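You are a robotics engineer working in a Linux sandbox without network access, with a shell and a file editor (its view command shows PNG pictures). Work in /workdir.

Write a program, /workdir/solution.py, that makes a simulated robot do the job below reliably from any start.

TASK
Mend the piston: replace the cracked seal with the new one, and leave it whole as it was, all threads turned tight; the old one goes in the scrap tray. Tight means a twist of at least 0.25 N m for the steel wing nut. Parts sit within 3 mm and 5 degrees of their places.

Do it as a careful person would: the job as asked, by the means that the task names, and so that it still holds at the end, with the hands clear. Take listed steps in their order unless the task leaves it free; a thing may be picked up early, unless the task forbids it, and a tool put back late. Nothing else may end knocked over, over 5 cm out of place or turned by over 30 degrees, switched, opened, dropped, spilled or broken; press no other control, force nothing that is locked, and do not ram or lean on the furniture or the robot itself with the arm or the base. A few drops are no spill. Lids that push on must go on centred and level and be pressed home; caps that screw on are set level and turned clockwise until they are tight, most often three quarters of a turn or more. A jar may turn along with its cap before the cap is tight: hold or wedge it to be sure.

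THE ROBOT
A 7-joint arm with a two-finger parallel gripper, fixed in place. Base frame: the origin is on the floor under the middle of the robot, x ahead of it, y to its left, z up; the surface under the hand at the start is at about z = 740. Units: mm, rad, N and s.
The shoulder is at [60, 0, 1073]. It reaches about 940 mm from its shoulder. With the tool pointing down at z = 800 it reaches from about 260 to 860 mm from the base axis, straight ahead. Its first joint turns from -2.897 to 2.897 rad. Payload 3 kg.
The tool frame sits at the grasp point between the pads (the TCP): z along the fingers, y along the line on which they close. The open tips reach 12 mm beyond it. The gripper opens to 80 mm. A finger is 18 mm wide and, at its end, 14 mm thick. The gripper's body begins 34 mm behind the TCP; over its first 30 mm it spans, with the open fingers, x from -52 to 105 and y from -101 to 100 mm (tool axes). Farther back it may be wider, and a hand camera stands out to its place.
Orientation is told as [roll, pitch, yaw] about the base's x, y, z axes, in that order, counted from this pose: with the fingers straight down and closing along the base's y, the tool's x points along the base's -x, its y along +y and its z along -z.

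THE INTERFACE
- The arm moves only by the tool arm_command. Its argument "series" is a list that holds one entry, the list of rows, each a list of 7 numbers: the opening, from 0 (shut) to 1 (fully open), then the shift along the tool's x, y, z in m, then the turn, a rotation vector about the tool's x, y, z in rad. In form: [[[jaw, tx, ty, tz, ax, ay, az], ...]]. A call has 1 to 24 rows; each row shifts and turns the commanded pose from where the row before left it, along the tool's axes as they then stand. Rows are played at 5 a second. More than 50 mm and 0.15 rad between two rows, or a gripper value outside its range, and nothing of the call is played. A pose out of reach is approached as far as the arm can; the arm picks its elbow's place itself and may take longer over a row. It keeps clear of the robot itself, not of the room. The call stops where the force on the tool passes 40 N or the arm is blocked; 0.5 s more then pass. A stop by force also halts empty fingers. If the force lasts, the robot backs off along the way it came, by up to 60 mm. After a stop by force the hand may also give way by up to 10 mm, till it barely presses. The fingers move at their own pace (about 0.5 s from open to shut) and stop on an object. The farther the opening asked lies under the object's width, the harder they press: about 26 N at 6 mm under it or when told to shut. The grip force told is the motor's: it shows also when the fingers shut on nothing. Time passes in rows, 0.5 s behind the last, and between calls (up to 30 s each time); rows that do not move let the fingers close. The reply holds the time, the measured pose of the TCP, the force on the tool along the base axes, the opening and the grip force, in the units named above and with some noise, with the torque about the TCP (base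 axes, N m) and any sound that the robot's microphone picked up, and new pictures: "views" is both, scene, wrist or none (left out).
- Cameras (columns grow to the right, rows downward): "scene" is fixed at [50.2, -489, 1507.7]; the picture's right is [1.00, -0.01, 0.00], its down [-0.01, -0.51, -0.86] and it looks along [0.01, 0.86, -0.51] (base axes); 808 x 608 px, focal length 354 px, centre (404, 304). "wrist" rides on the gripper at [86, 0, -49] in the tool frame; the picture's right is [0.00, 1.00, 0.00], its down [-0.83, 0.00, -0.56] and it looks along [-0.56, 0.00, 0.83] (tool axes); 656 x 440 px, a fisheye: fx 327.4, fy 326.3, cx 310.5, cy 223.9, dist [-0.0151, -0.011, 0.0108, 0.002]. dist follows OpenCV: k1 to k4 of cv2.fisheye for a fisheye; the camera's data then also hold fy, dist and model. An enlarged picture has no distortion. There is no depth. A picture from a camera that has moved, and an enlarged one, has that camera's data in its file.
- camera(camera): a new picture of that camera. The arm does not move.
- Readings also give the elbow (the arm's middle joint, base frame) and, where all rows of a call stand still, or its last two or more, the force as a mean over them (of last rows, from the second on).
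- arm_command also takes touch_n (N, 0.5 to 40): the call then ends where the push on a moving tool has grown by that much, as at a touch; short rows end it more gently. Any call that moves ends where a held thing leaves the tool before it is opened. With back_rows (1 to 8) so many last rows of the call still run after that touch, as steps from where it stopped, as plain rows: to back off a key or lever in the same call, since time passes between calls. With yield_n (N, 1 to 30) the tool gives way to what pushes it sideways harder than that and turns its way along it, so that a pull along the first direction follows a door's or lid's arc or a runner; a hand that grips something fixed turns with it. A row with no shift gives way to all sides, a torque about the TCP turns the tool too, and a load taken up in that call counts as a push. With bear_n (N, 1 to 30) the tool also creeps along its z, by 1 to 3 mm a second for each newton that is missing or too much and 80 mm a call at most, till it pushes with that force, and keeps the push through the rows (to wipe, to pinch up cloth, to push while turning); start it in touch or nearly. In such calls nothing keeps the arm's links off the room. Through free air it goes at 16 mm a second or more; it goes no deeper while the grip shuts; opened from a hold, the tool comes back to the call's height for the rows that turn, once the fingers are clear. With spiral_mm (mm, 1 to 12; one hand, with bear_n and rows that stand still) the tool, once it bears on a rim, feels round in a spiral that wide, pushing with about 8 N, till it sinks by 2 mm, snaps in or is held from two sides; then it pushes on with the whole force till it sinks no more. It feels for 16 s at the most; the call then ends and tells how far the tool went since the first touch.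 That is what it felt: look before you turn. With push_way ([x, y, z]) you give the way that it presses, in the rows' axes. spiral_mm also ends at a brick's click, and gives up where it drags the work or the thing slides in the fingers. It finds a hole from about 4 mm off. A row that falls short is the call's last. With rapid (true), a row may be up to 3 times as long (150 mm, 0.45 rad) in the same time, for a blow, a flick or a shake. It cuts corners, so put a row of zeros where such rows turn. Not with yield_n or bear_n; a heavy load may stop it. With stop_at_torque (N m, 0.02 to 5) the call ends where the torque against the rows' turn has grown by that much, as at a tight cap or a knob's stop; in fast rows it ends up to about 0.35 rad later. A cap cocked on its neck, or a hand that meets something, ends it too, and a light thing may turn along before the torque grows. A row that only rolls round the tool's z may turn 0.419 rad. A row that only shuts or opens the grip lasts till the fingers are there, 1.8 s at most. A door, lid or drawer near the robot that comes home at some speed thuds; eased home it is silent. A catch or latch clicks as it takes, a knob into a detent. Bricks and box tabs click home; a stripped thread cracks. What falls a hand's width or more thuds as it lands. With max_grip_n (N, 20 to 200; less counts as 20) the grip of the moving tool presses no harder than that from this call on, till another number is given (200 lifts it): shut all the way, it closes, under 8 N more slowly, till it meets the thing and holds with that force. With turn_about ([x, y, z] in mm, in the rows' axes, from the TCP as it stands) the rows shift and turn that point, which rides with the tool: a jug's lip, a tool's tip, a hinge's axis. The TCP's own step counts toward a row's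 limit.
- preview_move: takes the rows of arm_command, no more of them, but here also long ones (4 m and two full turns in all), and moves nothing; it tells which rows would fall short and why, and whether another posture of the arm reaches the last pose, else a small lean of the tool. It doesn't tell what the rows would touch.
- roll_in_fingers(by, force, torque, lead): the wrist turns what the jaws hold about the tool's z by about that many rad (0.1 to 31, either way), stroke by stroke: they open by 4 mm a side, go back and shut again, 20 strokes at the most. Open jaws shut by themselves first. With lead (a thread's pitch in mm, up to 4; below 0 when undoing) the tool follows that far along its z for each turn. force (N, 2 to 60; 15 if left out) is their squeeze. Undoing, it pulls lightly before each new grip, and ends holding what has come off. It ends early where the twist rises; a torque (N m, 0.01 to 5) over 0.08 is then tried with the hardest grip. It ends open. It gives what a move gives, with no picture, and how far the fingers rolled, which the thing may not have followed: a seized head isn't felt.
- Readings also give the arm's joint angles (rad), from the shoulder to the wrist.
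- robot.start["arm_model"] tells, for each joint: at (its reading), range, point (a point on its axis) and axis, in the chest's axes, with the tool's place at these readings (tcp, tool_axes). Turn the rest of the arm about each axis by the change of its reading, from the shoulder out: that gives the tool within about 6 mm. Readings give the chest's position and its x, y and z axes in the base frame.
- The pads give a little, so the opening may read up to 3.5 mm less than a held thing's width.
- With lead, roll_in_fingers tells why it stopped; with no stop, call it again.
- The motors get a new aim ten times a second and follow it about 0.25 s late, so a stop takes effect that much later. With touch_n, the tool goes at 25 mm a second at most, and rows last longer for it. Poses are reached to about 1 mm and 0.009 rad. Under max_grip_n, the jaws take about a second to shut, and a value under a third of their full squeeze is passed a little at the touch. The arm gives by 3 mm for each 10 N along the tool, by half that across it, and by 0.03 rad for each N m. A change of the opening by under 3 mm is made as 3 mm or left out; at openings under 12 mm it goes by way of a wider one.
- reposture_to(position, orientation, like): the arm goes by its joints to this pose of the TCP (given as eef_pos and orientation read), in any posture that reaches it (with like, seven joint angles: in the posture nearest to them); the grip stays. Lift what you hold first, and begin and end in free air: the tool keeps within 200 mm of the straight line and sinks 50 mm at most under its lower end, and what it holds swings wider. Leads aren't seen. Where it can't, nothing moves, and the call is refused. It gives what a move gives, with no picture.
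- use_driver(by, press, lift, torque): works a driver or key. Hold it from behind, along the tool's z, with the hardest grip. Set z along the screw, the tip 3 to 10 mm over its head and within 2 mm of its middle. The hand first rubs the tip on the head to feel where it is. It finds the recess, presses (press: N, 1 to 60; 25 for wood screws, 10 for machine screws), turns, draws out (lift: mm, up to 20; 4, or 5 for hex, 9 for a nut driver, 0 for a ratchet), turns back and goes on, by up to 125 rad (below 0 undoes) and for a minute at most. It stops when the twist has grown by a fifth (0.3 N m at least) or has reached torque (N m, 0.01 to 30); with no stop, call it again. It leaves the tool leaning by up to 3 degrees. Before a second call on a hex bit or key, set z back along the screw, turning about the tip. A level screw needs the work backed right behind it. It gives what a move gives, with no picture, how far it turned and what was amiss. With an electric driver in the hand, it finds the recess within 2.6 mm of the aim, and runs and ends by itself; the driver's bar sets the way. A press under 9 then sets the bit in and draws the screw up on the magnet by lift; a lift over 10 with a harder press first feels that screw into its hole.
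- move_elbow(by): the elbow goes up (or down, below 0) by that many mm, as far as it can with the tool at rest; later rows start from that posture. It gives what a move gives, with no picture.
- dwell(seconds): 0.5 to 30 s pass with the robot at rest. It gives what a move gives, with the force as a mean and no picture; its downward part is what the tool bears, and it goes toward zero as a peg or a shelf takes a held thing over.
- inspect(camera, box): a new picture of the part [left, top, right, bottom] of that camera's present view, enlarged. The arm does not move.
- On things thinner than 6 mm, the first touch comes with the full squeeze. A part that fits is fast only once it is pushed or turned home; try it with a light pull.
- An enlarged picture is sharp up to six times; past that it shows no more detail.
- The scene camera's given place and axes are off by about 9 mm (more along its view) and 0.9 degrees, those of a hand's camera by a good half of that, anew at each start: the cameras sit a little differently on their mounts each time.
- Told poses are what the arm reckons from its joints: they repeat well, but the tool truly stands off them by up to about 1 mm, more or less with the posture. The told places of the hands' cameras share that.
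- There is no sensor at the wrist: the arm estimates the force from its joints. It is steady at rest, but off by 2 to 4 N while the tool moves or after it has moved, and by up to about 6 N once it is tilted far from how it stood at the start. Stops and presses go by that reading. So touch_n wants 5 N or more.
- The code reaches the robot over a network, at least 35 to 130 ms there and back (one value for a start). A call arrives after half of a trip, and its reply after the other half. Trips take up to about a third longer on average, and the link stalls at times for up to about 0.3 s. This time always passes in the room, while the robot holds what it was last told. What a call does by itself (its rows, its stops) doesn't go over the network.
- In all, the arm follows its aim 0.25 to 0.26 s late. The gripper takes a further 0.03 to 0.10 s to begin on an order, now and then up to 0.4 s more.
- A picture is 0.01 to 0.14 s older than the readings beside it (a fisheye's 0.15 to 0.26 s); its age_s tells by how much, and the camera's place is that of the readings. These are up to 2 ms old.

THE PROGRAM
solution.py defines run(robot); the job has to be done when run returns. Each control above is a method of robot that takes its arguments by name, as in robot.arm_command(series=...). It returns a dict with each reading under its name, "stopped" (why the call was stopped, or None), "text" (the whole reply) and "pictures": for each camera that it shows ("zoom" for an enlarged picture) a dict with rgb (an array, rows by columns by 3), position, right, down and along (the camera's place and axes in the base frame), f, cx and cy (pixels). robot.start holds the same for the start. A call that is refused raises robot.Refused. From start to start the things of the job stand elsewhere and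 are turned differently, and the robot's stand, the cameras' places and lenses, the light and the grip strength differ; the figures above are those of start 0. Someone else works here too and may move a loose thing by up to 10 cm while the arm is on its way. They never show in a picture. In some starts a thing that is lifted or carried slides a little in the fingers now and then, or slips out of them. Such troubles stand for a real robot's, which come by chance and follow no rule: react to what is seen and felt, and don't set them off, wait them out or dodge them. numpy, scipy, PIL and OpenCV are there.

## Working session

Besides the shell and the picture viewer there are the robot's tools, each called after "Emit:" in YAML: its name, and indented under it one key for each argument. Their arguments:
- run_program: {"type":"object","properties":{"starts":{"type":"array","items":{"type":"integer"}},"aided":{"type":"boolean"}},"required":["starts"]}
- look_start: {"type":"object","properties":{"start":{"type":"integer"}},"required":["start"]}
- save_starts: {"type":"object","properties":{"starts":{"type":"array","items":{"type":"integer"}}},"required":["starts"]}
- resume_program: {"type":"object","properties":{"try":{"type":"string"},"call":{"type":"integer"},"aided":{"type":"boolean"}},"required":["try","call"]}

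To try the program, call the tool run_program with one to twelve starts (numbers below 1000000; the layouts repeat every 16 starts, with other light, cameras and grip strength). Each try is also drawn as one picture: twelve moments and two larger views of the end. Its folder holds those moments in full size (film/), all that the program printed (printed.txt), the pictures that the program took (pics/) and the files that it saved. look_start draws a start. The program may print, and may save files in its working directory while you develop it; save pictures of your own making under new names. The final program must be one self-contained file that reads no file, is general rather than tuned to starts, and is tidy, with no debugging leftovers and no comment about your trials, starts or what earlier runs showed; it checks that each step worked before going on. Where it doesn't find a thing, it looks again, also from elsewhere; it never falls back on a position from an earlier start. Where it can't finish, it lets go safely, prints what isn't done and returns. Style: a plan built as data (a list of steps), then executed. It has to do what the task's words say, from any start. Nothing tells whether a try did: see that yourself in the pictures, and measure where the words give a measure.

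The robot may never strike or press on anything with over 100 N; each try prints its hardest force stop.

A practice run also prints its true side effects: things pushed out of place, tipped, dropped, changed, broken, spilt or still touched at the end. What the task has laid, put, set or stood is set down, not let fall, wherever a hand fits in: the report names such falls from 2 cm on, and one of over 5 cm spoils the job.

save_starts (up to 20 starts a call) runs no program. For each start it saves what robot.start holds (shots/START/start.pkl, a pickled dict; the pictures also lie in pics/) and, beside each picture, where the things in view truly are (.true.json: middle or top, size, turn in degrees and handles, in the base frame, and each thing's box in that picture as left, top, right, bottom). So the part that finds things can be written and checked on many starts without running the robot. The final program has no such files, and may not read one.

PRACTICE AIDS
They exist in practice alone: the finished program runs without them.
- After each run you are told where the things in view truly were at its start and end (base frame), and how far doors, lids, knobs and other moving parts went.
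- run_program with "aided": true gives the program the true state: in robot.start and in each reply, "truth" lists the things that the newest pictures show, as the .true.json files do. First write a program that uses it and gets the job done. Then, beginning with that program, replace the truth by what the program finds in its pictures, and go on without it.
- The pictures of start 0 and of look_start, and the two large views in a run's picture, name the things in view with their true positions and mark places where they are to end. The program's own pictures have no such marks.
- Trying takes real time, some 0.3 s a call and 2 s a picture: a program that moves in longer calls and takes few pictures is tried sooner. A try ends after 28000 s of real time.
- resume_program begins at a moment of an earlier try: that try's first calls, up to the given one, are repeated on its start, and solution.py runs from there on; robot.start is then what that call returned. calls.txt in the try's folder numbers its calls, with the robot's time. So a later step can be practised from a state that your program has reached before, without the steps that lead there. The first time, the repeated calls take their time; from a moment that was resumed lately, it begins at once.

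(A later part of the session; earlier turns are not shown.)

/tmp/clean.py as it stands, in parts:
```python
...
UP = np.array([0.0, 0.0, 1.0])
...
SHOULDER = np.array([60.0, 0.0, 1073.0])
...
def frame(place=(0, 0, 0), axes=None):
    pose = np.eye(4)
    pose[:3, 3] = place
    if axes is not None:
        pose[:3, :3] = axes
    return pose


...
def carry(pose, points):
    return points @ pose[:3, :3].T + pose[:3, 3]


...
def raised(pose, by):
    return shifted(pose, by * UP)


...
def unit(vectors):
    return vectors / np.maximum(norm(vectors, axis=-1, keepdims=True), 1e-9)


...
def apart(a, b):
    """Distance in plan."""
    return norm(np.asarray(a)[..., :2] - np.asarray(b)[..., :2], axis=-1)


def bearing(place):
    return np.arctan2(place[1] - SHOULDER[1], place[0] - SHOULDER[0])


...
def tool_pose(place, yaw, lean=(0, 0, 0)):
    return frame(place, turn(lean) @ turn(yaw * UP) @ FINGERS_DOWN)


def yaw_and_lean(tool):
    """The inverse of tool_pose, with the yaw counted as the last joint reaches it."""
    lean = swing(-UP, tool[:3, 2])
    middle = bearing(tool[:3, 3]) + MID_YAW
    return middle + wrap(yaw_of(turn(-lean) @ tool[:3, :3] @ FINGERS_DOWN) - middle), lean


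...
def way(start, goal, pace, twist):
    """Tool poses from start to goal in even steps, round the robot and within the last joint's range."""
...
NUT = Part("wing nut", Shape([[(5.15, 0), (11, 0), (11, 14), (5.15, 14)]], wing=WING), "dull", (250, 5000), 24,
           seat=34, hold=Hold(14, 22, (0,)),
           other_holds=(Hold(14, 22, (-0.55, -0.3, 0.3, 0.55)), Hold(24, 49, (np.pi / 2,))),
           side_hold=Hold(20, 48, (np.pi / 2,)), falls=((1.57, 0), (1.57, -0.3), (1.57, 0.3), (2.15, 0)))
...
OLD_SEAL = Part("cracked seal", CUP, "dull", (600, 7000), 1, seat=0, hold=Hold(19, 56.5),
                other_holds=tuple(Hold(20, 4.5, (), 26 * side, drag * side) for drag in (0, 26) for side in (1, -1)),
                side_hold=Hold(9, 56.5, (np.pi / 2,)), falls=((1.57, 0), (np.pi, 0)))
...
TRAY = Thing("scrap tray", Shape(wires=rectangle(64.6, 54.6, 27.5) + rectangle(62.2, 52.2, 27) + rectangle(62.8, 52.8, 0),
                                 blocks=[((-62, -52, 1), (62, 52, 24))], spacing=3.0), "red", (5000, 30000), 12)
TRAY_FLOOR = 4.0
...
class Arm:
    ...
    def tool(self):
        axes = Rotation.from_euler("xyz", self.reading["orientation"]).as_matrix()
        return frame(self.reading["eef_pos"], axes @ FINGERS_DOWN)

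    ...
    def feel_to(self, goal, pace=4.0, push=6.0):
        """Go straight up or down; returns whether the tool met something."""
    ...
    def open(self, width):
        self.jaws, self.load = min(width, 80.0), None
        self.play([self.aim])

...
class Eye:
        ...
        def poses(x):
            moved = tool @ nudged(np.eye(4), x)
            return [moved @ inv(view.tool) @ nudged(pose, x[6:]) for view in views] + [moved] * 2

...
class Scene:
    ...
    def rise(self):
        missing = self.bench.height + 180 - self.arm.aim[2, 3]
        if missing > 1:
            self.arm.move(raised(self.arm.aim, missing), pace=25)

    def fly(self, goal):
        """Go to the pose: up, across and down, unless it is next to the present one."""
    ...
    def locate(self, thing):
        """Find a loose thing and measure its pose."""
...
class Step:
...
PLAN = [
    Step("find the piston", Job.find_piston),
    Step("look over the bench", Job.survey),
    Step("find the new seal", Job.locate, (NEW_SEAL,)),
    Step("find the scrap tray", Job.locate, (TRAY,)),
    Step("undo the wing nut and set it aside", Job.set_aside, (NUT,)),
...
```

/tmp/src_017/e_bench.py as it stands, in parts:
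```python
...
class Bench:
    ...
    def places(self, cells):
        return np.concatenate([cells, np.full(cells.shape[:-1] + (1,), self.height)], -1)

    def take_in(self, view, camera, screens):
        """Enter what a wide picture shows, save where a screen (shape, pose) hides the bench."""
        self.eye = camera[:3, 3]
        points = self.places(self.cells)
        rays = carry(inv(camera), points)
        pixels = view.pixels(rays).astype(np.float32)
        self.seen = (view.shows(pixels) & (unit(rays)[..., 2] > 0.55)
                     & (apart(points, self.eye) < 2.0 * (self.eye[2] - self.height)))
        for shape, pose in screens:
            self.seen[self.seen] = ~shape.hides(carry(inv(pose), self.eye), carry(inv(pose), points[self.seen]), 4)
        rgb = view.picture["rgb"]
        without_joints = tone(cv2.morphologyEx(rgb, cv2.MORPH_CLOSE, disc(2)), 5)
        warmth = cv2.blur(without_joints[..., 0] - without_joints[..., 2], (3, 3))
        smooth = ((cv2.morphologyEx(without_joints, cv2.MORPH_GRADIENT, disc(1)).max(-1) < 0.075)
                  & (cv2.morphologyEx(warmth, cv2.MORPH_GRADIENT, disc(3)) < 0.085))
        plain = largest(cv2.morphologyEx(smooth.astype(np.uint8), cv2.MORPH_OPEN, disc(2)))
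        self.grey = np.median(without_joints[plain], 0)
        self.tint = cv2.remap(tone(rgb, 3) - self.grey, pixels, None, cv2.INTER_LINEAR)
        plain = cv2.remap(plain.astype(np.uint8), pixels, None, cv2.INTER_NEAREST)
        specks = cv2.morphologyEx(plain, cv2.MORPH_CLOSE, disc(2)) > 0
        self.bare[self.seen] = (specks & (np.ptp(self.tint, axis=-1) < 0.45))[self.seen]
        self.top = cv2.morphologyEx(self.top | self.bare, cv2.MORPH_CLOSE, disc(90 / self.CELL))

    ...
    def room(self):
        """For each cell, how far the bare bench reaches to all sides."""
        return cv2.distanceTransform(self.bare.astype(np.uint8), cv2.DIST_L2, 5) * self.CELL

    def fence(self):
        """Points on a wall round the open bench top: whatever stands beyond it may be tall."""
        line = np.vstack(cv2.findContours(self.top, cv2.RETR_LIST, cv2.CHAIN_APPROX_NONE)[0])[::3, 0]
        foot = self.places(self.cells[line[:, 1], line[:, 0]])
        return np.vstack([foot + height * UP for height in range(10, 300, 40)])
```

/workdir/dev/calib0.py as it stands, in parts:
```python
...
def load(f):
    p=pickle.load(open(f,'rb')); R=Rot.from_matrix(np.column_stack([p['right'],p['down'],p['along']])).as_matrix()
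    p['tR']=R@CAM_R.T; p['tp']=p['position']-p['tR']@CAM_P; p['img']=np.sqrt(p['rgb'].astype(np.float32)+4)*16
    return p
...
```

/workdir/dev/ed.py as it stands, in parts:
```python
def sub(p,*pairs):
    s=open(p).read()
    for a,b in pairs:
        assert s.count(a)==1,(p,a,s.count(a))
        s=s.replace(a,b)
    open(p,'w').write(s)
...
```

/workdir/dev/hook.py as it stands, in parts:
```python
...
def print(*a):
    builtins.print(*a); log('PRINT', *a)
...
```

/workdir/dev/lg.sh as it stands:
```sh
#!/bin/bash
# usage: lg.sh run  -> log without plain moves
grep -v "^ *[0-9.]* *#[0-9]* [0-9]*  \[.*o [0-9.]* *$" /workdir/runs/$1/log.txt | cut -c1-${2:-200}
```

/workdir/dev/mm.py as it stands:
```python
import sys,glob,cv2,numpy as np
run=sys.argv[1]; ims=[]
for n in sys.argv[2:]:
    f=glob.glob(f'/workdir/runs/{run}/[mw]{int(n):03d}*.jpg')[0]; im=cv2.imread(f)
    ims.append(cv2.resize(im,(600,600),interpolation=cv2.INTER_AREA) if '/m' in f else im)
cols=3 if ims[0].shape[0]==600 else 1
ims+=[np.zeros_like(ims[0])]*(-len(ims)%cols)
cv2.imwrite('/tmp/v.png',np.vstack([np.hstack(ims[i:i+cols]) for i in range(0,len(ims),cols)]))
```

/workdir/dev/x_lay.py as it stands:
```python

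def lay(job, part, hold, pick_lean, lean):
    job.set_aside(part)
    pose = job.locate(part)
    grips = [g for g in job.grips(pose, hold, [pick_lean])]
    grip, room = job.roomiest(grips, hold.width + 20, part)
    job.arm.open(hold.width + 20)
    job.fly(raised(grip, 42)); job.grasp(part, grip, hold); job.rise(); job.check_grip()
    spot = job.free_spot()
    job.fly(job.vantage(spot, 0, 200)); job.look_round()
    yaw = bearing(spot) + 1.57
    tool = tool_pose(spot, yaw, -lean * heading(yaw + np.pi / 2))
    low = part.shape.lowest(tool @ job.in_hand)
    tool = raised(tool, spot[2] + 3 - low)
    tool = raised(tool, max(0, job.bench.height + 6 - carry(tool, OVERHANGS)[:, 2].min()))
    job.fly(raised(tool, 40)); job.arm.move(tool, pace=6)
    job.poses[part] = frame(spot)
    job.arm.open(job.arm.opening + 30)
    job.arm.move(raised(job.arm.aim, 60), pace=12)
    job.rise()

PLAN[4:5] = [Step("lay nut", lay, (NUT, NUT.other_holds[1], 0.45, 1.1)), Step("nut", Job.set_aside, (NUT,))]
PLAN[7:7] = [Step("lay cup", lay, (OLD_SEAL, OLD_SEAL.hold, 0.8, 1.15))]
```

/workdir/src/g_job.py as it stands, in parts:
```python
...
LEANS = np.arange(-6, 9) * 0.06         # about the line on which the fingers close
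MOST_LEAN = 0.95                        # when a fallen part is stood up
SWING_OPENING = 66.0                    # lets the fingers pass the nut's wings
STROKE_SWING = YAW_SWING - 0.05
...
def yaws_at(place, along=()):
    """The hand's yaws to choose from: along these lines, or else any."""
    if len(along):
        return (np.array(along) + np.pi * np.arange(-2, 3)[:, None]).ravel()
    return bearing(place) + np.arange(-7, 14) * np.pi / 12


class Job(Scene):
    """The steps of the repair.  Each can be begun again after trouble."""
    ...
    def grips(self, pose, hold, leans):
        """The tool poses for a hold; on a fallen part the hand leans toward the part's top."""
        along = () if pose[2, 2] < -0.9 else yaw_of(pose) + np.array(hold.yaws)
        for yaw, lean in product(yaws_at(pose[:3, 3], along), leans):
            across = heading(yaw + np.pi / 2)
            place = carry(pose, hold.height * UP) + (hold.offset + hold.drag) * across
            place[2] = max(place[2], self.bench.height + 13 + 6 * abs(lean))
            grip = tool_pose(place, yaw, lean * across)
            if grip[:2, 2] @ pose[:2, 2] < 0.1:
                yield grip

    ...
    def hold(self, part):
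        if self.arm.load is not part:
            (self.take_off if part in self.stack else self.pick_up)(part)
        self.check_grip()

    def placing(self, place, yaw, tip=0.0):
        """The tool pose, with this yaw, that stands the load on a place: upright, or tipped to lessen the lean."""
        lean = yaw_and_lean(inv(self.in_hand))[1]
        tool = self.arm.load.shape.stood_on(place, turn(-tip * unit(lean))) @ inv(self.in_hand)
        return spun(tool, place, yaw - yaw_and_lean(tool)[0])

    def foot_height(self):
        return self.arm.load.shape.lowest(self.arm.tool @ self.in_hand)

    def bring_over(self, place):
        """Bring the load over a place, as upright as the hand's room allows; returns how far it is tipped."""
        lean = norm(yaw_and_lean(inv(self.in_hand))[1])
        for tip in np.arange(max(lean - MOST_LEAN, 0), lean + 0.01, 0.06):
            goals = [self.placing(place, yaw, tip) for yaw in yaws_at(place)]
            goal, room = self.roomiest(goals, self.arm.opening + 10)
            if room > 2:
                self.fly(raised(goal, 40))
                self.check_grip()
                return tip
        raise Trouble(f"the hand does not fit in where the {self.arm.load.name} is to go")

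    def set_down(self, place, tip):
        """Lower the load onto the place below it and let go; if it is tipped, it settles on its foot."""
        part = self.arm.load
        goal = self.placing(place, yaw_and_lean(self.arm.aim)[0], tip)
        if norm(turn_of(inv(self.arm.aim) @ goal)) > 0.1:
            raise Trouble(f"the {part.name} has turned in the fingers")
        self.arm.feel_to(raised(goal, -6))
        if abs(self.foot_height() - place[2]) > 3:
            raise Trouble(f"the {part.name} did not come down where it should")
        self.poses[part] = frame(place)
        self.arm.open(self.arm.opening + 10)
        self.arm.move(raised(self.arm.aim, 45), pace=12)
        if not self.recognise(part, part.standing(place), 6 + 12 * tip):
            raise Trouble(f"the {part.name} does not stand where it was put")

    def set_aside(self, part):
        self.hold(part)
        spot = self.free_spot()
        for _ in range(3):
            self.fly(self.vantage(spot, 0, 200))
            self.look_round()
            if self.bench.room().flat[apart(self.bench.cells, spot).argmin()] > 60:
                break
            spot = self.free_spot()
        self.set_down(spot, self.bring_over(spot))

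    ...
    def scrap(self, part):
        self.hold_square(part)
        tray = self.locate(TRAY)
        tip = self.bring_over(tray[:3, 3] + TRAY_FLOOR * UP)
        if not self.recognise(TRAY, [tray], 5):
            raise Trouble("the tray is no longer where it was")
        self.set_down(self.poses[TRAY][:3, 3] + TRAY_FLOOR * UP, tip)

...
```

```bash
cd /workdir && ls runs/020_start14/w*.jpg | tail -4; python3 dev/mm.py 020_start14 32 41 48; dev/lg.sh 020_start4 180 | awk '/STEP lay wing/{f=1} f' | awk '/pick_up/{g++} g>=2' | grep -v "wide\|spots" | awk '/STEP set_aside foll/{exit} 1' | head -60
```

```text
runs/020_start14/w028.jpg
runs/020_start14/w033.jpg
runs/020_start14/w041.jpg
runs/020_start14/w048.jpg
 385.6 pick_up cracked seal
 385.6   roomiest [316.   508.   921.08] [ 1.1  0.  -0.   0. ] room 22.0
 391.3   match 054_cup [265.12 532.68 740.94] yaw -5.4 tilt 0.0 share 0.79 moved [-50.88  24.68  -0.14] cpu 0.5
 391.3   roomiest [265.12 532.68 759.94] [ 1.2  0.  -0.   0. ] room 22.0
 396.7   match 055_cup [265.01 533.01 740.69] yaw -5.9 tilt 0.0 share 0.90 moved [-0.11  0.33 -0.26] cpu 0.3
 396.7 grasp cracked seal  
 399.3       #268 8 {'touch_n': 8} [265.0, 533.1, 759.7] [-0.003, 0.005, 1.202] F [-1.1, -0.3, 0.7] Tz 0.09 o 79.9 
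 401.6       TRUE cracked seal [264.0, 533.0, 750.0] 72.0 0
 403.3       TRUE cracked seal [264.0, 533.0, 912.0] 72.0 0
 405.4       TRUE cracked seal [264.0, 533.0, 911.0] 72.0 0
 406.5   match 056_cup [-0.46  0.   19.08] yaw -103.5 tilt 179.7 share 0.88 moved [10.36  0.    3.56] cpu 0.6
 406.5   check_grip [-0.46  0.   19.08] axis [   3.25   -3.28 -999.99]
 406.5   roomiest [488.44 628.94 921.08] [ 0.97  0.   -0.    0.  ] room 22.0
 406.5       TRUE cracked seal [488.0, 630.0, 912.0] 59.0 0
 409.8       TRUE cracked seal [488.0, 629.0, 911.0] 59.0 0
 411.0   match 057_tray [488.44 628.73 741.21] yaw 135.0 tilt 0.0 share 0.83 moved [ 0.   -0.21  0.12] cpu 0.5
 411.0 bring_over 
 411.0   roomiest [488.04 628.72 764.28] [ 0.19 -0.    0.    0.  ] room 7.9
 411.0       TRUE cracked seal [487.0, 629.0, 912.0] 14.0 0
 413.5       TRUE cracked seal [488.0, 629.0, 794.0] 13.0 0
 415.3       TRUE cracked seal [487.0, 629.0, 794.0] 13.0 0
 416.4   match 058_cup [-0.43  0.03 19.08] yaw -101.6 tilt 179.8 share 0.88 moved [10.71  0.02  3.6 ] cpu 0.6
 416.4   check_grip [-0.43  0.03 19.08] axis [   2.88   -2.78 -999.99]
 416.4   match 059_tray [488.32 629.22 741.05] yaw 135.0 tilt 0.0 share 0.75 moved [-0.12  0.49 -0.15] cpu 0.1
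 416.4 set_down  
 416.4       TRUE cracked seal [488.0, 629.0, 754.0] 13.0 0
 416.4       #281 12 {'touch_n': 6.0} [487.9, 629.3, 764.1] [-0.005, 0.0, 0.185] F [-0.8, -1.5, 1.6] Tz 0.21 o 56.1 ['stopped in row 12: the force on the tool changed by as much as
 420.8       TRUE cracked seal [487.0, 630.0, 753.0] 13.0 0
 424.4   match 060_cup [488.06 629.69 744.93] yaw 1.8 tilt 0.0 share 0.89 moved [-0.26  0.47 -0.12] cpu 0.3
 424.4 === STEP fit new seal
 424.4 seated new seal
 424.4 put_on new seal
 424.4 pick_up new seal
 424.4   roomiest [759.87 230.06 921.08] [ 0.32  0.   -0.    0.  ] room 22.0
 430.7   match 061_cup [759.75 230.06 741.64] yaw -6.0 tilt 0.0 share 0.92 moved [-0.12 -0.    0.56] cpu 0.6
 430.7   roomiest [759.75 230.06 760.64] [ 0.32  0.   -0.    0.  ] room 22.0
 435.1   match 062_cup [759.97 230.04 740.81] yaw 0.1 tilt 0.0 share 0.93 moved [ 0.22 -0.02 -0.83] cpu 0.3
 435.1 grasp new seal  
 437.7       #296 9 {'touch_n': 8} [760.4, 230.3, 760.1] [0.002, 0.004, 0.316] F [-1.4, -2.1, 2.0] Tz 0.15 o 77.9 
 440.1       TRUE new seal [759.0, 231.0, 750.0] -145.0 0
 441.4       TRUE new seal [759.0, 230.0, 910.0] -145.0 0
 443.4       TRUE new seal [760.0, 231.0, 910.0] -145.0 0
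 444.6   match 063_cup [ 0.41 -0.04 19.22] yaw -163.8 tilt 179.9 share 0.94 moved [10.96 -0.04  3.06] cpu 0.5
 444.6   check_grip [ 0.41 -0.04 19.22] axis [    0.97    -0.5  -1000.  ]
 444.6   roomiest [658.36 445.48 924.3 ] [ 0.64 -0.    0.    0.  ] room 22.0
 444.6       TRUE new seal [658.0, 445.0, 914.0] -127.0 0
 447.8       TRUE new seal [658.0, 446.0, 891.0] -127.0 0
 448.6       TRUE new seal [658.0, 446.0, 880.0] -127.0 0
 449.9       TRUE new seal [658.0, 446.0, 881.0] -127.0 0
 451.0   match 064_cup [ 0.39 -0.04 19.24] yaw -161.1 tilt 179.9 share 0.88 moved [10.9  -0.    3.14] cpu 0.5
 451.0   check_grip [ 0.39 -0.04 19.24] axis [    0.95    -0.27 -1000.  ]
 451.0       TRUE new seal [658.0, 445.0, 826.0] -127.0 0
 451.0       #306 20 {'touch_n': 6.0} [658.7, 445.0, 836.2] [0.0, -0.002, 0.639] F [-2.1, -2.2, 3.5] Tz 0.23 o 54.4 ['stopped in row 20: the force on the tool changed by as much as
 456.4       TRUE new seal [658.0, 445.0, 825.0] -127.0 0
 457.5 seated new seal
 459.9   match 065_cup [658.42 444.75 817.21] yaw 17.7 tilt 0.1 share 0.93 moved [ 0.38 -0.45  0.24] cpu 0.3
 459.9 === STEP fit follower
 459.9 seated follower
 459.9 put_on follower
 459.9 pick_up followerTraceback (most recent call last):
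  File "/workdir/dev/mm.py", line 8, in <module>
    cv2.imwrite('/tmp/v.png',np.vstack([np.hstack(ims[i:i+cols]) for i in range(0,len(ims),cols)]))
                                        ~~~~~~~~~^^^^^^^^^^^^^^^
    return _nx.concatenate(arrs, 1, dtype=dtype, casting=casting)
           ~~~~~~~~~~~~~~~^^^^^^^^^^^^^^^^^^^^^^^^^^^^^^^^^^^^^^^
ValueError: all the input array dimensions except for the concatenation axis must match exactly, but along dimension 0, the array at index 0 has size 600 and the array at index 1 has size 440
```

View /workdir/runs/020_start14/film.png

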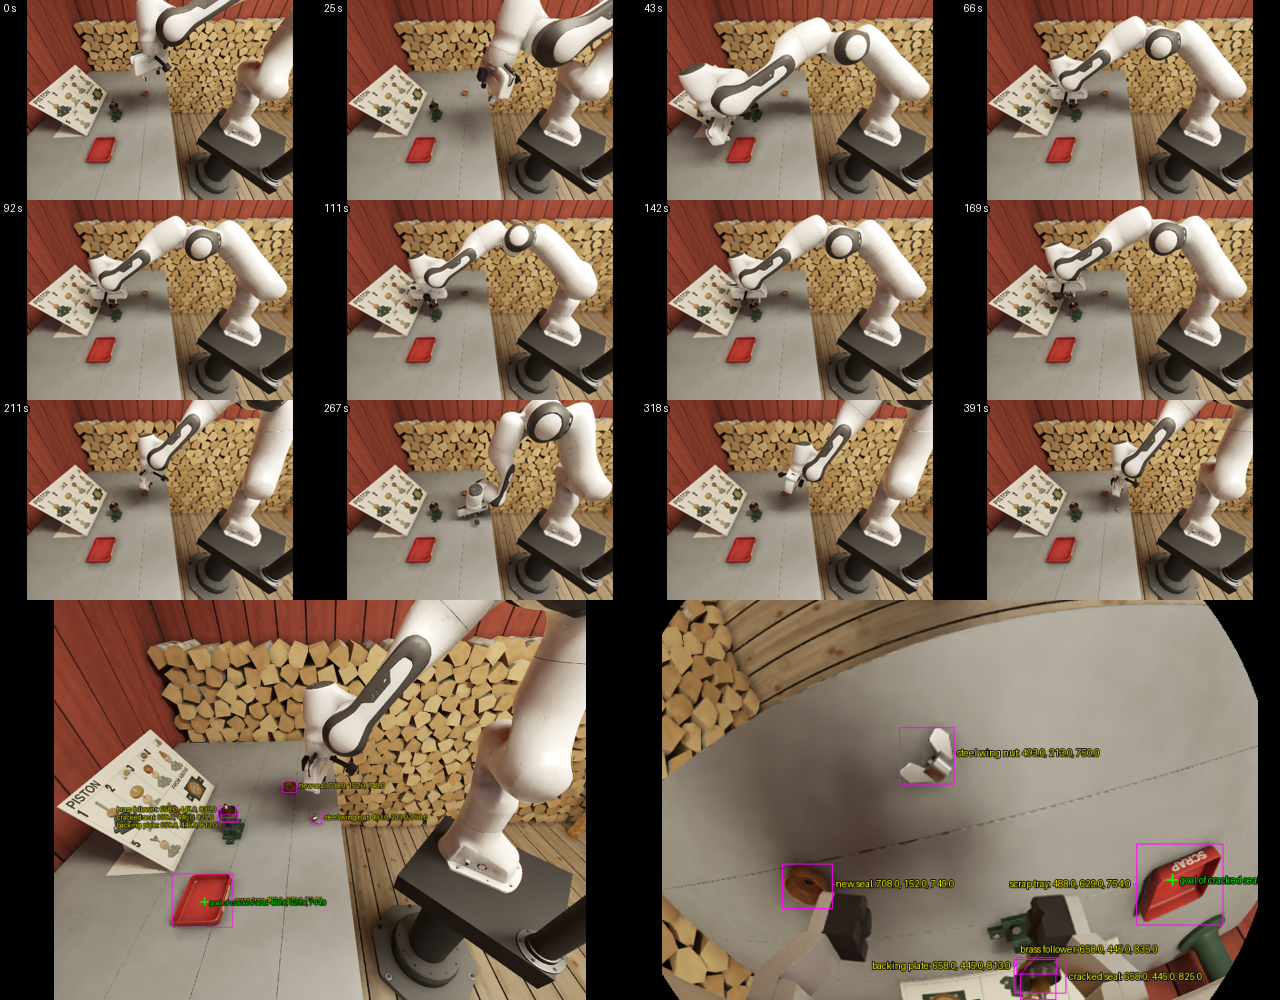

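```bash
cd /workdir && dev/lg.sh 020_start4 150 | awk '/STEP lay wing/{f=1} f' | awk '/set_down/{g++} g>=1' | grep -v "wide\|spots\|roomiest none" | awk '/STEP set_aside foll/{exit} 1' | sed -n 12,70p; echo; dev/lg.sh 020_start4 150 | awk '/STEP lay cracked/{f=1} f' | grep "TRUE cracked\|STEP\|PRINT" | head -30 | tail -16
```

```text
 214.7   match 032_nut [-10.4    0.64  21.2 ] yaw 89.6 tilt 153.9 share 0.86 moved [10.16  0.64  8.98] cpu 1.5
 214.7   check_grip [-10.4    0.64  21.2 ] axis [ 439.14  -32.31 -897.84]
 214.7   free_spot [424.   392.   741.08]
 214.7       TRUE steel wing nut [427.0, 395.0, 932.0] 137.0 26
 221.2       TRUE steel wing nut [418.0, 398.0, 920.0] -131.0 89
 226.1       TRUE steel wing nut [419.0, 398.0, 865.0] -131.0 89
 227.4       TRUE steel wing nut [418.0, 398.0, 825.0] -131.0 89
 229.4       TRUE steel wing nut [421.0, 401.0, 750.0] -130.0 90
 233.1 === STEP set_aside wing nut
 233.1 pick_up wing nut
 233.1   roomiest [424.   392.   921.08] [ 0.82  0.   -0.    0.  ] room 22.0
 238.9   match 034_nut [426.23 390.97 742.08] yaw 136.6 tilt 0.0 share 0.18 moved [ 2.23 -1.03  1.  ] cpu 0.7
 238.9   match 035_nut [410.45 409.86 751.12] yaw 49.4 tilt 89.2 share 0.74 moved [-13.55   3.88  -0.93] cpu 2.5
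 238.9   roomiest [425.7  396.92 756.36] [ 2.43  0.25  0.29 -0.  ] room 22.0
 249.9   match 036_nut [410.22 410.24 750.55] yaw 49.1 tilt 89.5 share 0.80 moved [-0.24  0.38 -0.57] cpu 0.3
 249.9 grasp wing nut  
 252.5       #165 9 {'touch_n': 8} [425.0, 398.3, 755.8] [0.004, -0.386, 2.431] F [-1.9, -0.5, 0.8] Tz 0.18 o 73.4 
 254.9       TRUE steel wing nut [421.0, 402.0, 750.0] -130.0 90
 256.2       TRUE steel wing nut [421.0, 401.0, 916.0] -130.0 90
 258.2       TRUE steel wing nut [421.0, 401.0, 915.0] -130.0 90
 259.3   match 037_nut [-16.08   0.1   11.69] yaw -82.7 tilt 112.5 share 0.86 moved [ 3.58  0.1  10.69] cpu 1.4
 259.3   check_grip [-16.08   0.1   11.69] axis [ 923.77   -4.49 -382.92]
 259.3   free_spot [424.   392.   741.08]
 259.3       TRUE steel wing nut [425.0, 395.0, 934.0] 131.0 68
 264.5       TRUE steel wing nut [425.0, 395.0, 934.0] 130.0 68
 265.6 bring_over 
 265.6   roomiest [426.   394.15 764.05] [ 0.82 -0.66  0.6   0.  ] room 22.0
 265.6       TRUE steel wing nut [423.0, 393.0, 914.0] 119.0 17
 268.0       TRUE steel wing nut [423.0, 393.0, 797.0] 119.0 17
 269.6       TRUE steel wing nut [422.0, 393.0, 797.0] 119.0 17
 270.7   match 039_nut [-16.09   0.05  11.72] yaw -82.5 tilt 112.5 share 0.88 moved [ 3.78 -0.05 11.15] cpu 1.3
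 270.7   check_grip [-16.09   0.05  11.72] axis [ 923.78   -2.21 -382.91]
 270.7 set_down  
 270.7       TRUE steel wing nut [423.0, 393.0, 756.0] 118.0 14
 270.7       #177 12 {'touch_n': 6.0} [425.5, 395.6, 762.9] [-0.005, 0.888, 0.822] F [-0.3, 0.2, 2.1] Tz 0.56 o 46.2 ['stopped in row 12: the force on
 275.3       TRUE steel wing nut [425.0, 396.0, 754.0] 119.0 0
 278.9   match 040_nut [425.67 396.48 740.44] yaw 118.3 tilt 0.0 share 0.80 moved [ 1.67  4.48 -0.64] cpu 0.5

 378.5       TRUE cracked seal [309.0, 513.0, 872.0] 60.0 112
 379.8       TRUE cracked seal [308.0, 513.0, 833.0] 60.0 112
 381.8       TRUE cracked seal [264.0, 533.0, 749.0] 72.0 0
 385.6 === STEP scrap cracked seal
 401.6       TRUE cracked seal [264.0, 533.0, 750.0] 72.0 0
 403.3       TRUE cracked seal [264.0, 533.0, 912.0] 72.0 0
 405.4       TRUE cracked seal [264.0, 533.0, 911.0] 72.0 0
 406.5       TRUE cracked seal [488.0, 630.0, 912.0] 59.0 0
 409.8       TRUE cracked seal [488.0, 629.0, 911.0] 59.0 0
 411.0       TRUE cracked seal [487.0, 629.0, 912.0] 14.0 0
 413.5       TRUE cracked seal [488.0, 629.0, 794.0] 13.0 0
 415.3       TRUE cracked seal [487.0, 629.0, 794.0] 13.0 0
 416.4       TRUE cracked seal [488.0, 629.0, 754.0] 13.0 0
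 420.8       TRUE cracked seal [487.0, 630.0, 753.0] 13.0 0
 424.4 === STEP fit new seal
 459.9 === STEP fit follower
```

```bash
cd /workdir && python3 - <<'EOF'
import pickle,numpy as np,glob
for run,ns in (('020_start14',(35,36,52,53,55,57,59)),('020_start4',(35,36))):
    for n in ns:
        d=pickle.load(open(glob.glob(f'runs/{run}/m{n:03d}*.pkl')[0],'rb')); p=d['pose']
        print(run,n,'roll %.2f'%np.arcsin(p[2,0]),'z',p[2,3].round(1))
EOF
python3 dev/mm.py 020_start14 36 53 57 39 46 40
```

```text
020_start14 35 roll -0.37 z 751.4
020_start14 36 roll -0.36 z 750.2
020_start14 52 roll 0.28 z 750.2
020_start14 53 roll 0.33 z 750.0
020_start14 55 roll 0.41 z 748.9
020_start14 57 roll 0.40 z 748.2
020_start14 59 roll 0.40 z 748.3
020_start4 35 roll -0.35 z 751.1
020_start4 36 roll -0.34 z 750.6
```

View /tmp/v.png

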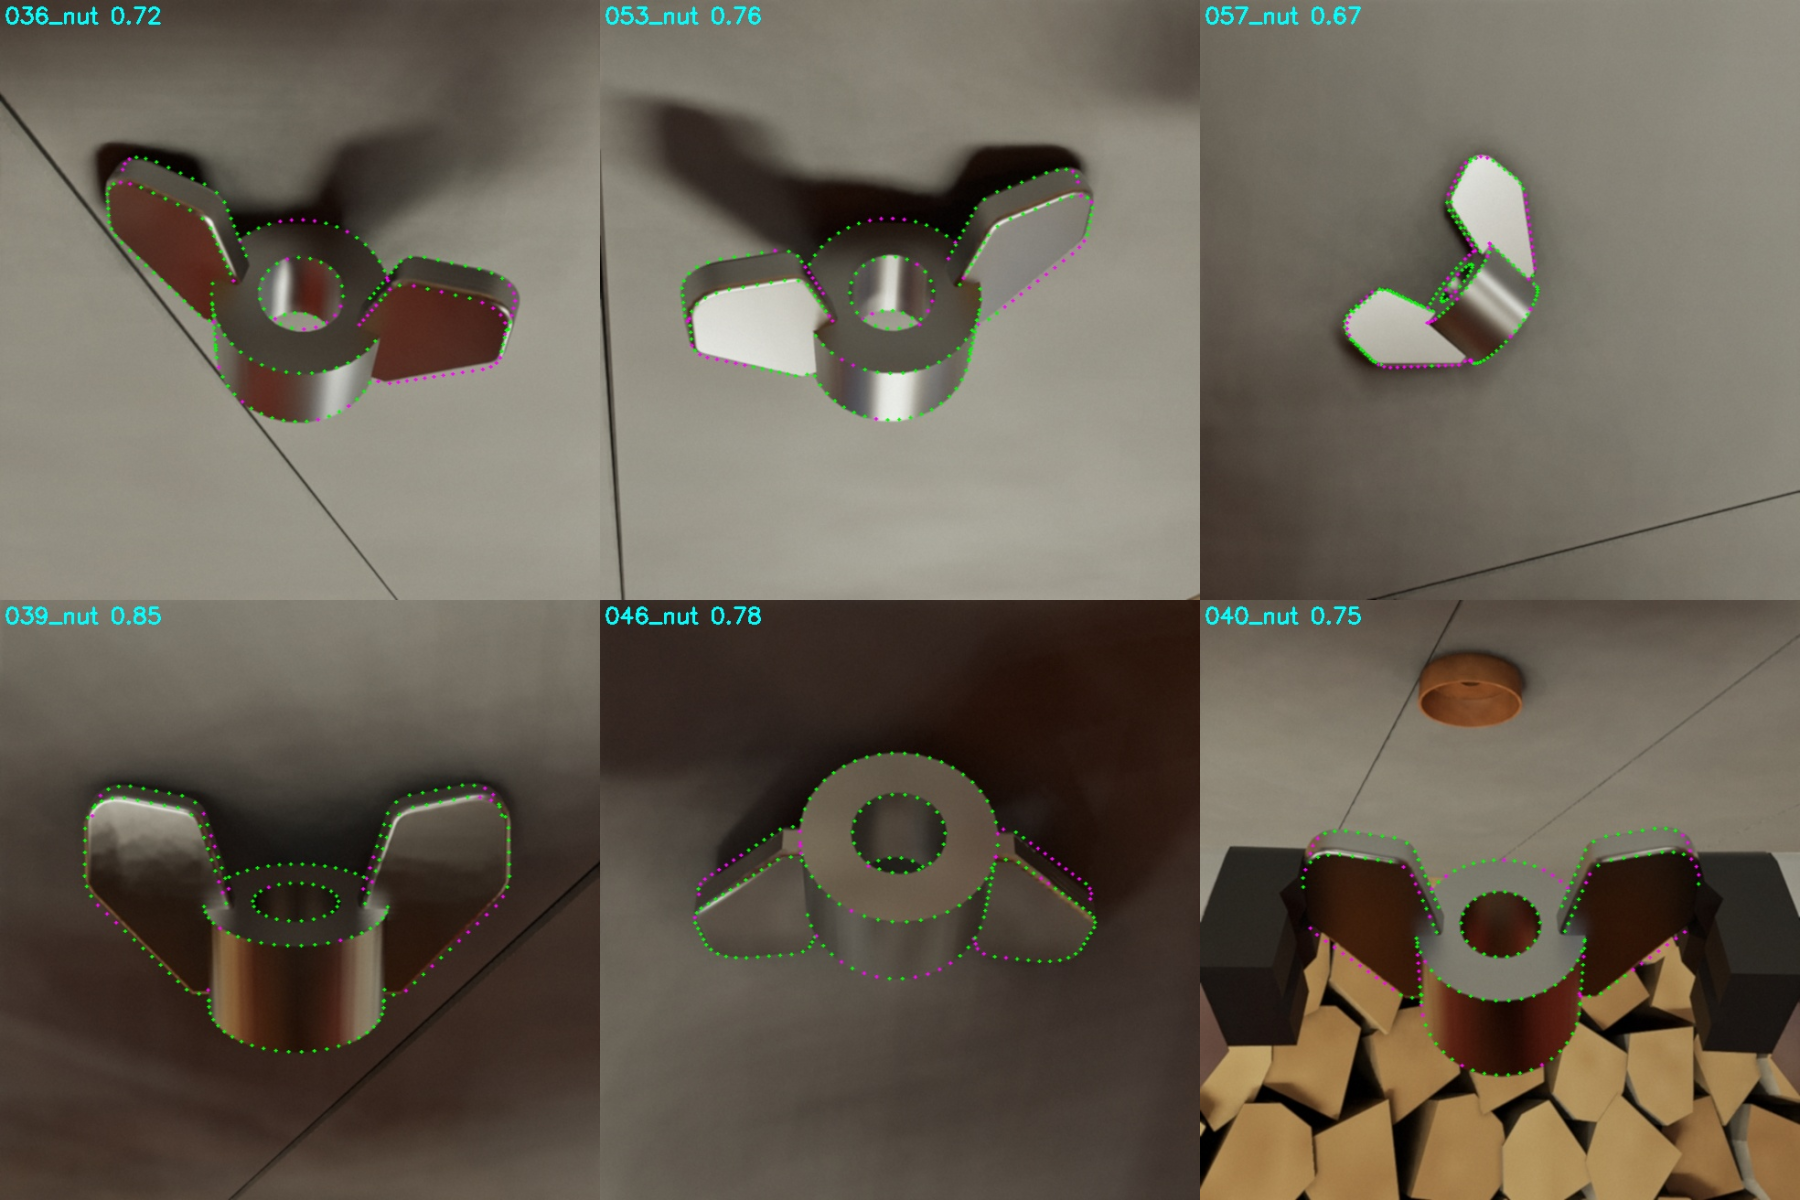

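```bash
cd /workdir && python3 - <<'EOF'
exec(open('dev/ed.py').read())
sub('src/g_job.py',
("MOST_LEAN = 0.95                        # when a fallen part is stood up\n",
 "MOST_LEAN, MOST_TIP = 1.25, 0.56        # of the hand and of the part, when a fallen part is stood up\n"),
("self.bench.height + 13 + 6 * abs(lean)","self.bench.height + 12.5 + 4 * abs(lean)"),
("""        \"\"\"Bring the load over a place, as upright as the hand's room allows; returns how far it is tipped.\"\"\"
        lean = norm(yaw_and_lean(inv(self.in_hand))[1])
        for tip in np.arange(max(lean - MOST_LEAN, 0), lean + 0.01, 0.06):
            goals = [self.placing(place, yaw, tip) for yaw in yaws_at(place)]
""","""        \"\"\"Bring the load over a place; returns the tip and the gap that the hand's room calls for there.\"\"\"
        lean = norm(yaw_and_lean(inv(self.in_hand))[1])
        ways = product(np.arange(max(lean - MOST_LEAN, 0), lean + 0.01, 0.06), (0, 9, 18))
        for tip, gap in sorted(ways, key=lambda way: (max(way[0], MOST_TIP), way[1])):
            goals = [self.placing(place + gap * UP, yaw, tip) for yaw in yaws_at(place)]
"""),
("                return tip\n","                return tip, gap\n"),
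("def set_down(self, place, tip):","def set_down(self, place, tip, gap):"),
("goal = self.placing(place, yaw_and_lean(self.arm.aim)[0], tip)","goal = self.placing(place + gap * UP, yaw_and_lean(self.arm.aim)[0], tip)"),
("""        self.arm.feel_to(raised(goal, -6))
        if abs(self.foot_height() - place[2]) > 3:""","""        self.arm.feel_to(raised(goal, -4))
        if self.foot_height() > place[2] + gap + 3:"""),
("self.set_down(spot, self.bring_over(spot))","self.set_down(spot, *self.bring_over(spot))"),
("self.bench.room().flat[apart(self.bench.cells, spot).argmin()] > 60","self.bench.room()[self.bench.index(spot)] > 60"),
("        tip = self.bring_over(tray[:3, 3] + TRAY_FLOOR * UP)","        tip, gap = self.bring_over(tray[:3, 3] + TRAY_FLOOR * UP)"),
("TRAY_FLOOR * UP, tip)","TRAY_FLOOR * UP, tip, gap)"),
)
sub('src/e_bench.py',
("""    def take_in(self""","""    def index(self, places):
        return tuple(np.round((places[..., :2] - self.cells[0, 0]) / self.CELL).astype(int).T)

    def take_in(self"""),
("""Points on a wall round the open bench top: whatever stands beyond it may be tall.""","""Points on a wall behind the open bench top: whatever stands beyond it may be tall."""),
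("""line[:, 0]])
""","""line[:, 0]])
        foot = foot[self.top[self.index(foot + 16 * unit(SHOULDER - foot))] > 0]
"""))
s=open('dev/x_lay.py').read()
s=s[:s.index('PLAN[4:5]')]+'''
def dump(job, part):
    job.hold(part)
    tray = job.locate(TRAY)
    job.fly(tool_pose(carry(tray, np.array([30., 22, 110])), bearing(tray[:3, 3])))
    job.poses[part] = frame(job.bench.places(job.arm.tool[:2, 3]))
    job.arm.open(80); job.rise()

PLAN[4:5] = [Step("lay nut", lay, (NUT, NUT.other_holds[1], 0.45, 1.1)), Step("nut", Job.set_aside, (NUT,)),
             Step("lay nut", lay, (NUT, NUT.other_holds[1], 0.7, 1.3)), Step("nut", Job.set_aside, (NUT,))]
PLAN[9:9] = [Step("dump cup", dump, (OLD_SEAL,))]
'''
s=s.replace("    job.set_aside(part)\n","    if part in job.stack: job.set_aside(part)\n")
open('dev/x_lay.py','w').write(s)
EOF
dev/build.sh dev/x_lay.py
```

```text
1392 /tmp/clean.py
```

Emit:
run_program:
  starts: [14,13,10]
  aided: true

```text
start 14: the program ran to its end; ended at 993 s after 688 calls; force stops 0; side effects: none; picture: runs/021_start14/film.png
truly, at the start (base frame, mm): backing plate middle [658.0, 445.0, 813.0], turned -45.0 degrees; new seal middle [708.0, 152.0, 749.0], turned -97.0 degrees; brass follower middle [658.0, 445.0, 835.0], turned -45.0 degrees; steel wing nut middle [658.0, 445.0, 864.0], turned -45.0 degrees; cracked seal middle [658.0, 445.0, 825.0], turned -45.0 degrees; scrap tray top [488.0, 629.0, 744.0], turned -45.0 degrees
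truly, at the end (base frame, mm): backing plate middle [658.0, 445.0, 813.0], turned -45.0 degrees; new seal middle [658.0, 445.0, 825.0], turned -73.0 degrees; brass follower middle [657.0, 445.0, 835.0], turned -44.0 degrees; steel wing nut middle [658.0, 445.0, 864.0], turned 121.0 degrees; cracked seal middle [487.0, 629.0, 753.0], turned 122.0 degrees; scrap tray top [488.0, 629.0, 744.0], turned -45.0 degrees
The piston has its new seal, and the cracked one is in the scrap tray.

start 13: the program ran to its end; ended at 995 s after 682 calls; force stops 0; side effects: none; picture: runs/021_start13/film.png
truly, at the start (base frame, mm): backing plate middle [780.0, -200.0, 813.0], turned -90.0 degrees; new seal middle [849.0, -250.0, 749.0], turned -27.0 degrees; brass follower middle [780.0, -200.0, 835.0], turned -90.0 degrees; steel wing nut middle [780.0, -200.0, 864.0], turned -90.0 degrees; cracked seal middle [780.0, -200.0, 825.0], turned -90.0 degrees; scrap tray top [790.0, 50.0, 744.0], turned -90.0 degrees
truly, at the end (base frame, mm): backing plate middle [780.0, -199.0, 813.0], turned -90.0 degrees; new seal middle [781.0, -200.0, 825.0], turned 166.0 degrees; brass follower middle [780.0, -200.0, 835.0], turned -84.0 degrees; steel wing nut middle [780.0, -200.0, 864.0], turned 77.0 degrees; cracked seal middle [789.0, 51.0, 753.0], turned 136.0 degrees; scrap tray top [790.0, 50.0, 744.0], turned -90.0 degrees; scrap tray middle [790.0, 50.0, 754.0], turned -90.0 degrees
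Trouble: the fingers did not get hold of the wing nut.
Trouble: the fingers did not get hold of the wing nut.
The piston has its new seal, and the cracked one is in the scrap tray.

start 10: the program ran to its end; ended at 1201 s after 824 calls; force stops 0; side effects: none; picture: runs/021_start10/film.png
truly, at the start (base frame, mm): backing plate middle [658.0, 304.0, 813.0], turned -45.0 degrees; new seal middle [597.0, 223.0, 749.0], turned 56.0 degrees; brass follower middle [658.0, 304.0, 835.0], turned -45.0 degrees; steel wing nut middle [658.0, 304.0, 864.0], turned -45.0 degrees; cracked seal middle [658.0, 304.0, 825.0], turned -45.0 degrees; scrap tray top [488.0, 488.0, 744.0], turned -45.0 degrees
truly, at the end (base frame, mm): backing plate middle [657.0, 305.0, 813.0], turned -44.0 degrees; new seal middle [597.0, 223.0, 749.0], turned 56.0 degrees; brass follower middle [673.0, 64.0, 755.0], turned -91.0 degrees; steel wing nut middle [415.0, 281.0, 754.0], turned 22.0 degrees; cracked seal middle [547.0, 425.0, 764.0], turned -3.0 degrees
Trouble: the wing nut slipped out of the fingers.
Trouble: the wing nut slipped out of the fingers.
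Trouble: the hand does not fit in at the wing nut.
Trouble: the hand does not fit in at the wing nut.
Trouble: the wing nut slipped out of the fingers.
Trouble: the wing nut slipped out of the fingers.
Trouble: the follower slipped out of the fingers.
Trouble: the cracked seal slipped out of the fingers.
Trouble: the cracked seal is nowhere to be seen.
Trouble: the cracked seal is nowhere to be seen.
Trouble: the cracked seal is nowhere to be seen.
Trouble: the cracked seal is nowhere to be seen.
Trouble: the cracked seal is nowhere to be seen.
Trouble: the hand does not fit in at the cracked seal.
Trouble: the cracked seal is nowhere to be seen.
Not done: dump cup; put the cracked seal in the scrap tray; put the new seal on the rod; put the follower back; put the wing nut back; turn the wing nut tight; check the piston; check the scrap tray; stand clear.
```

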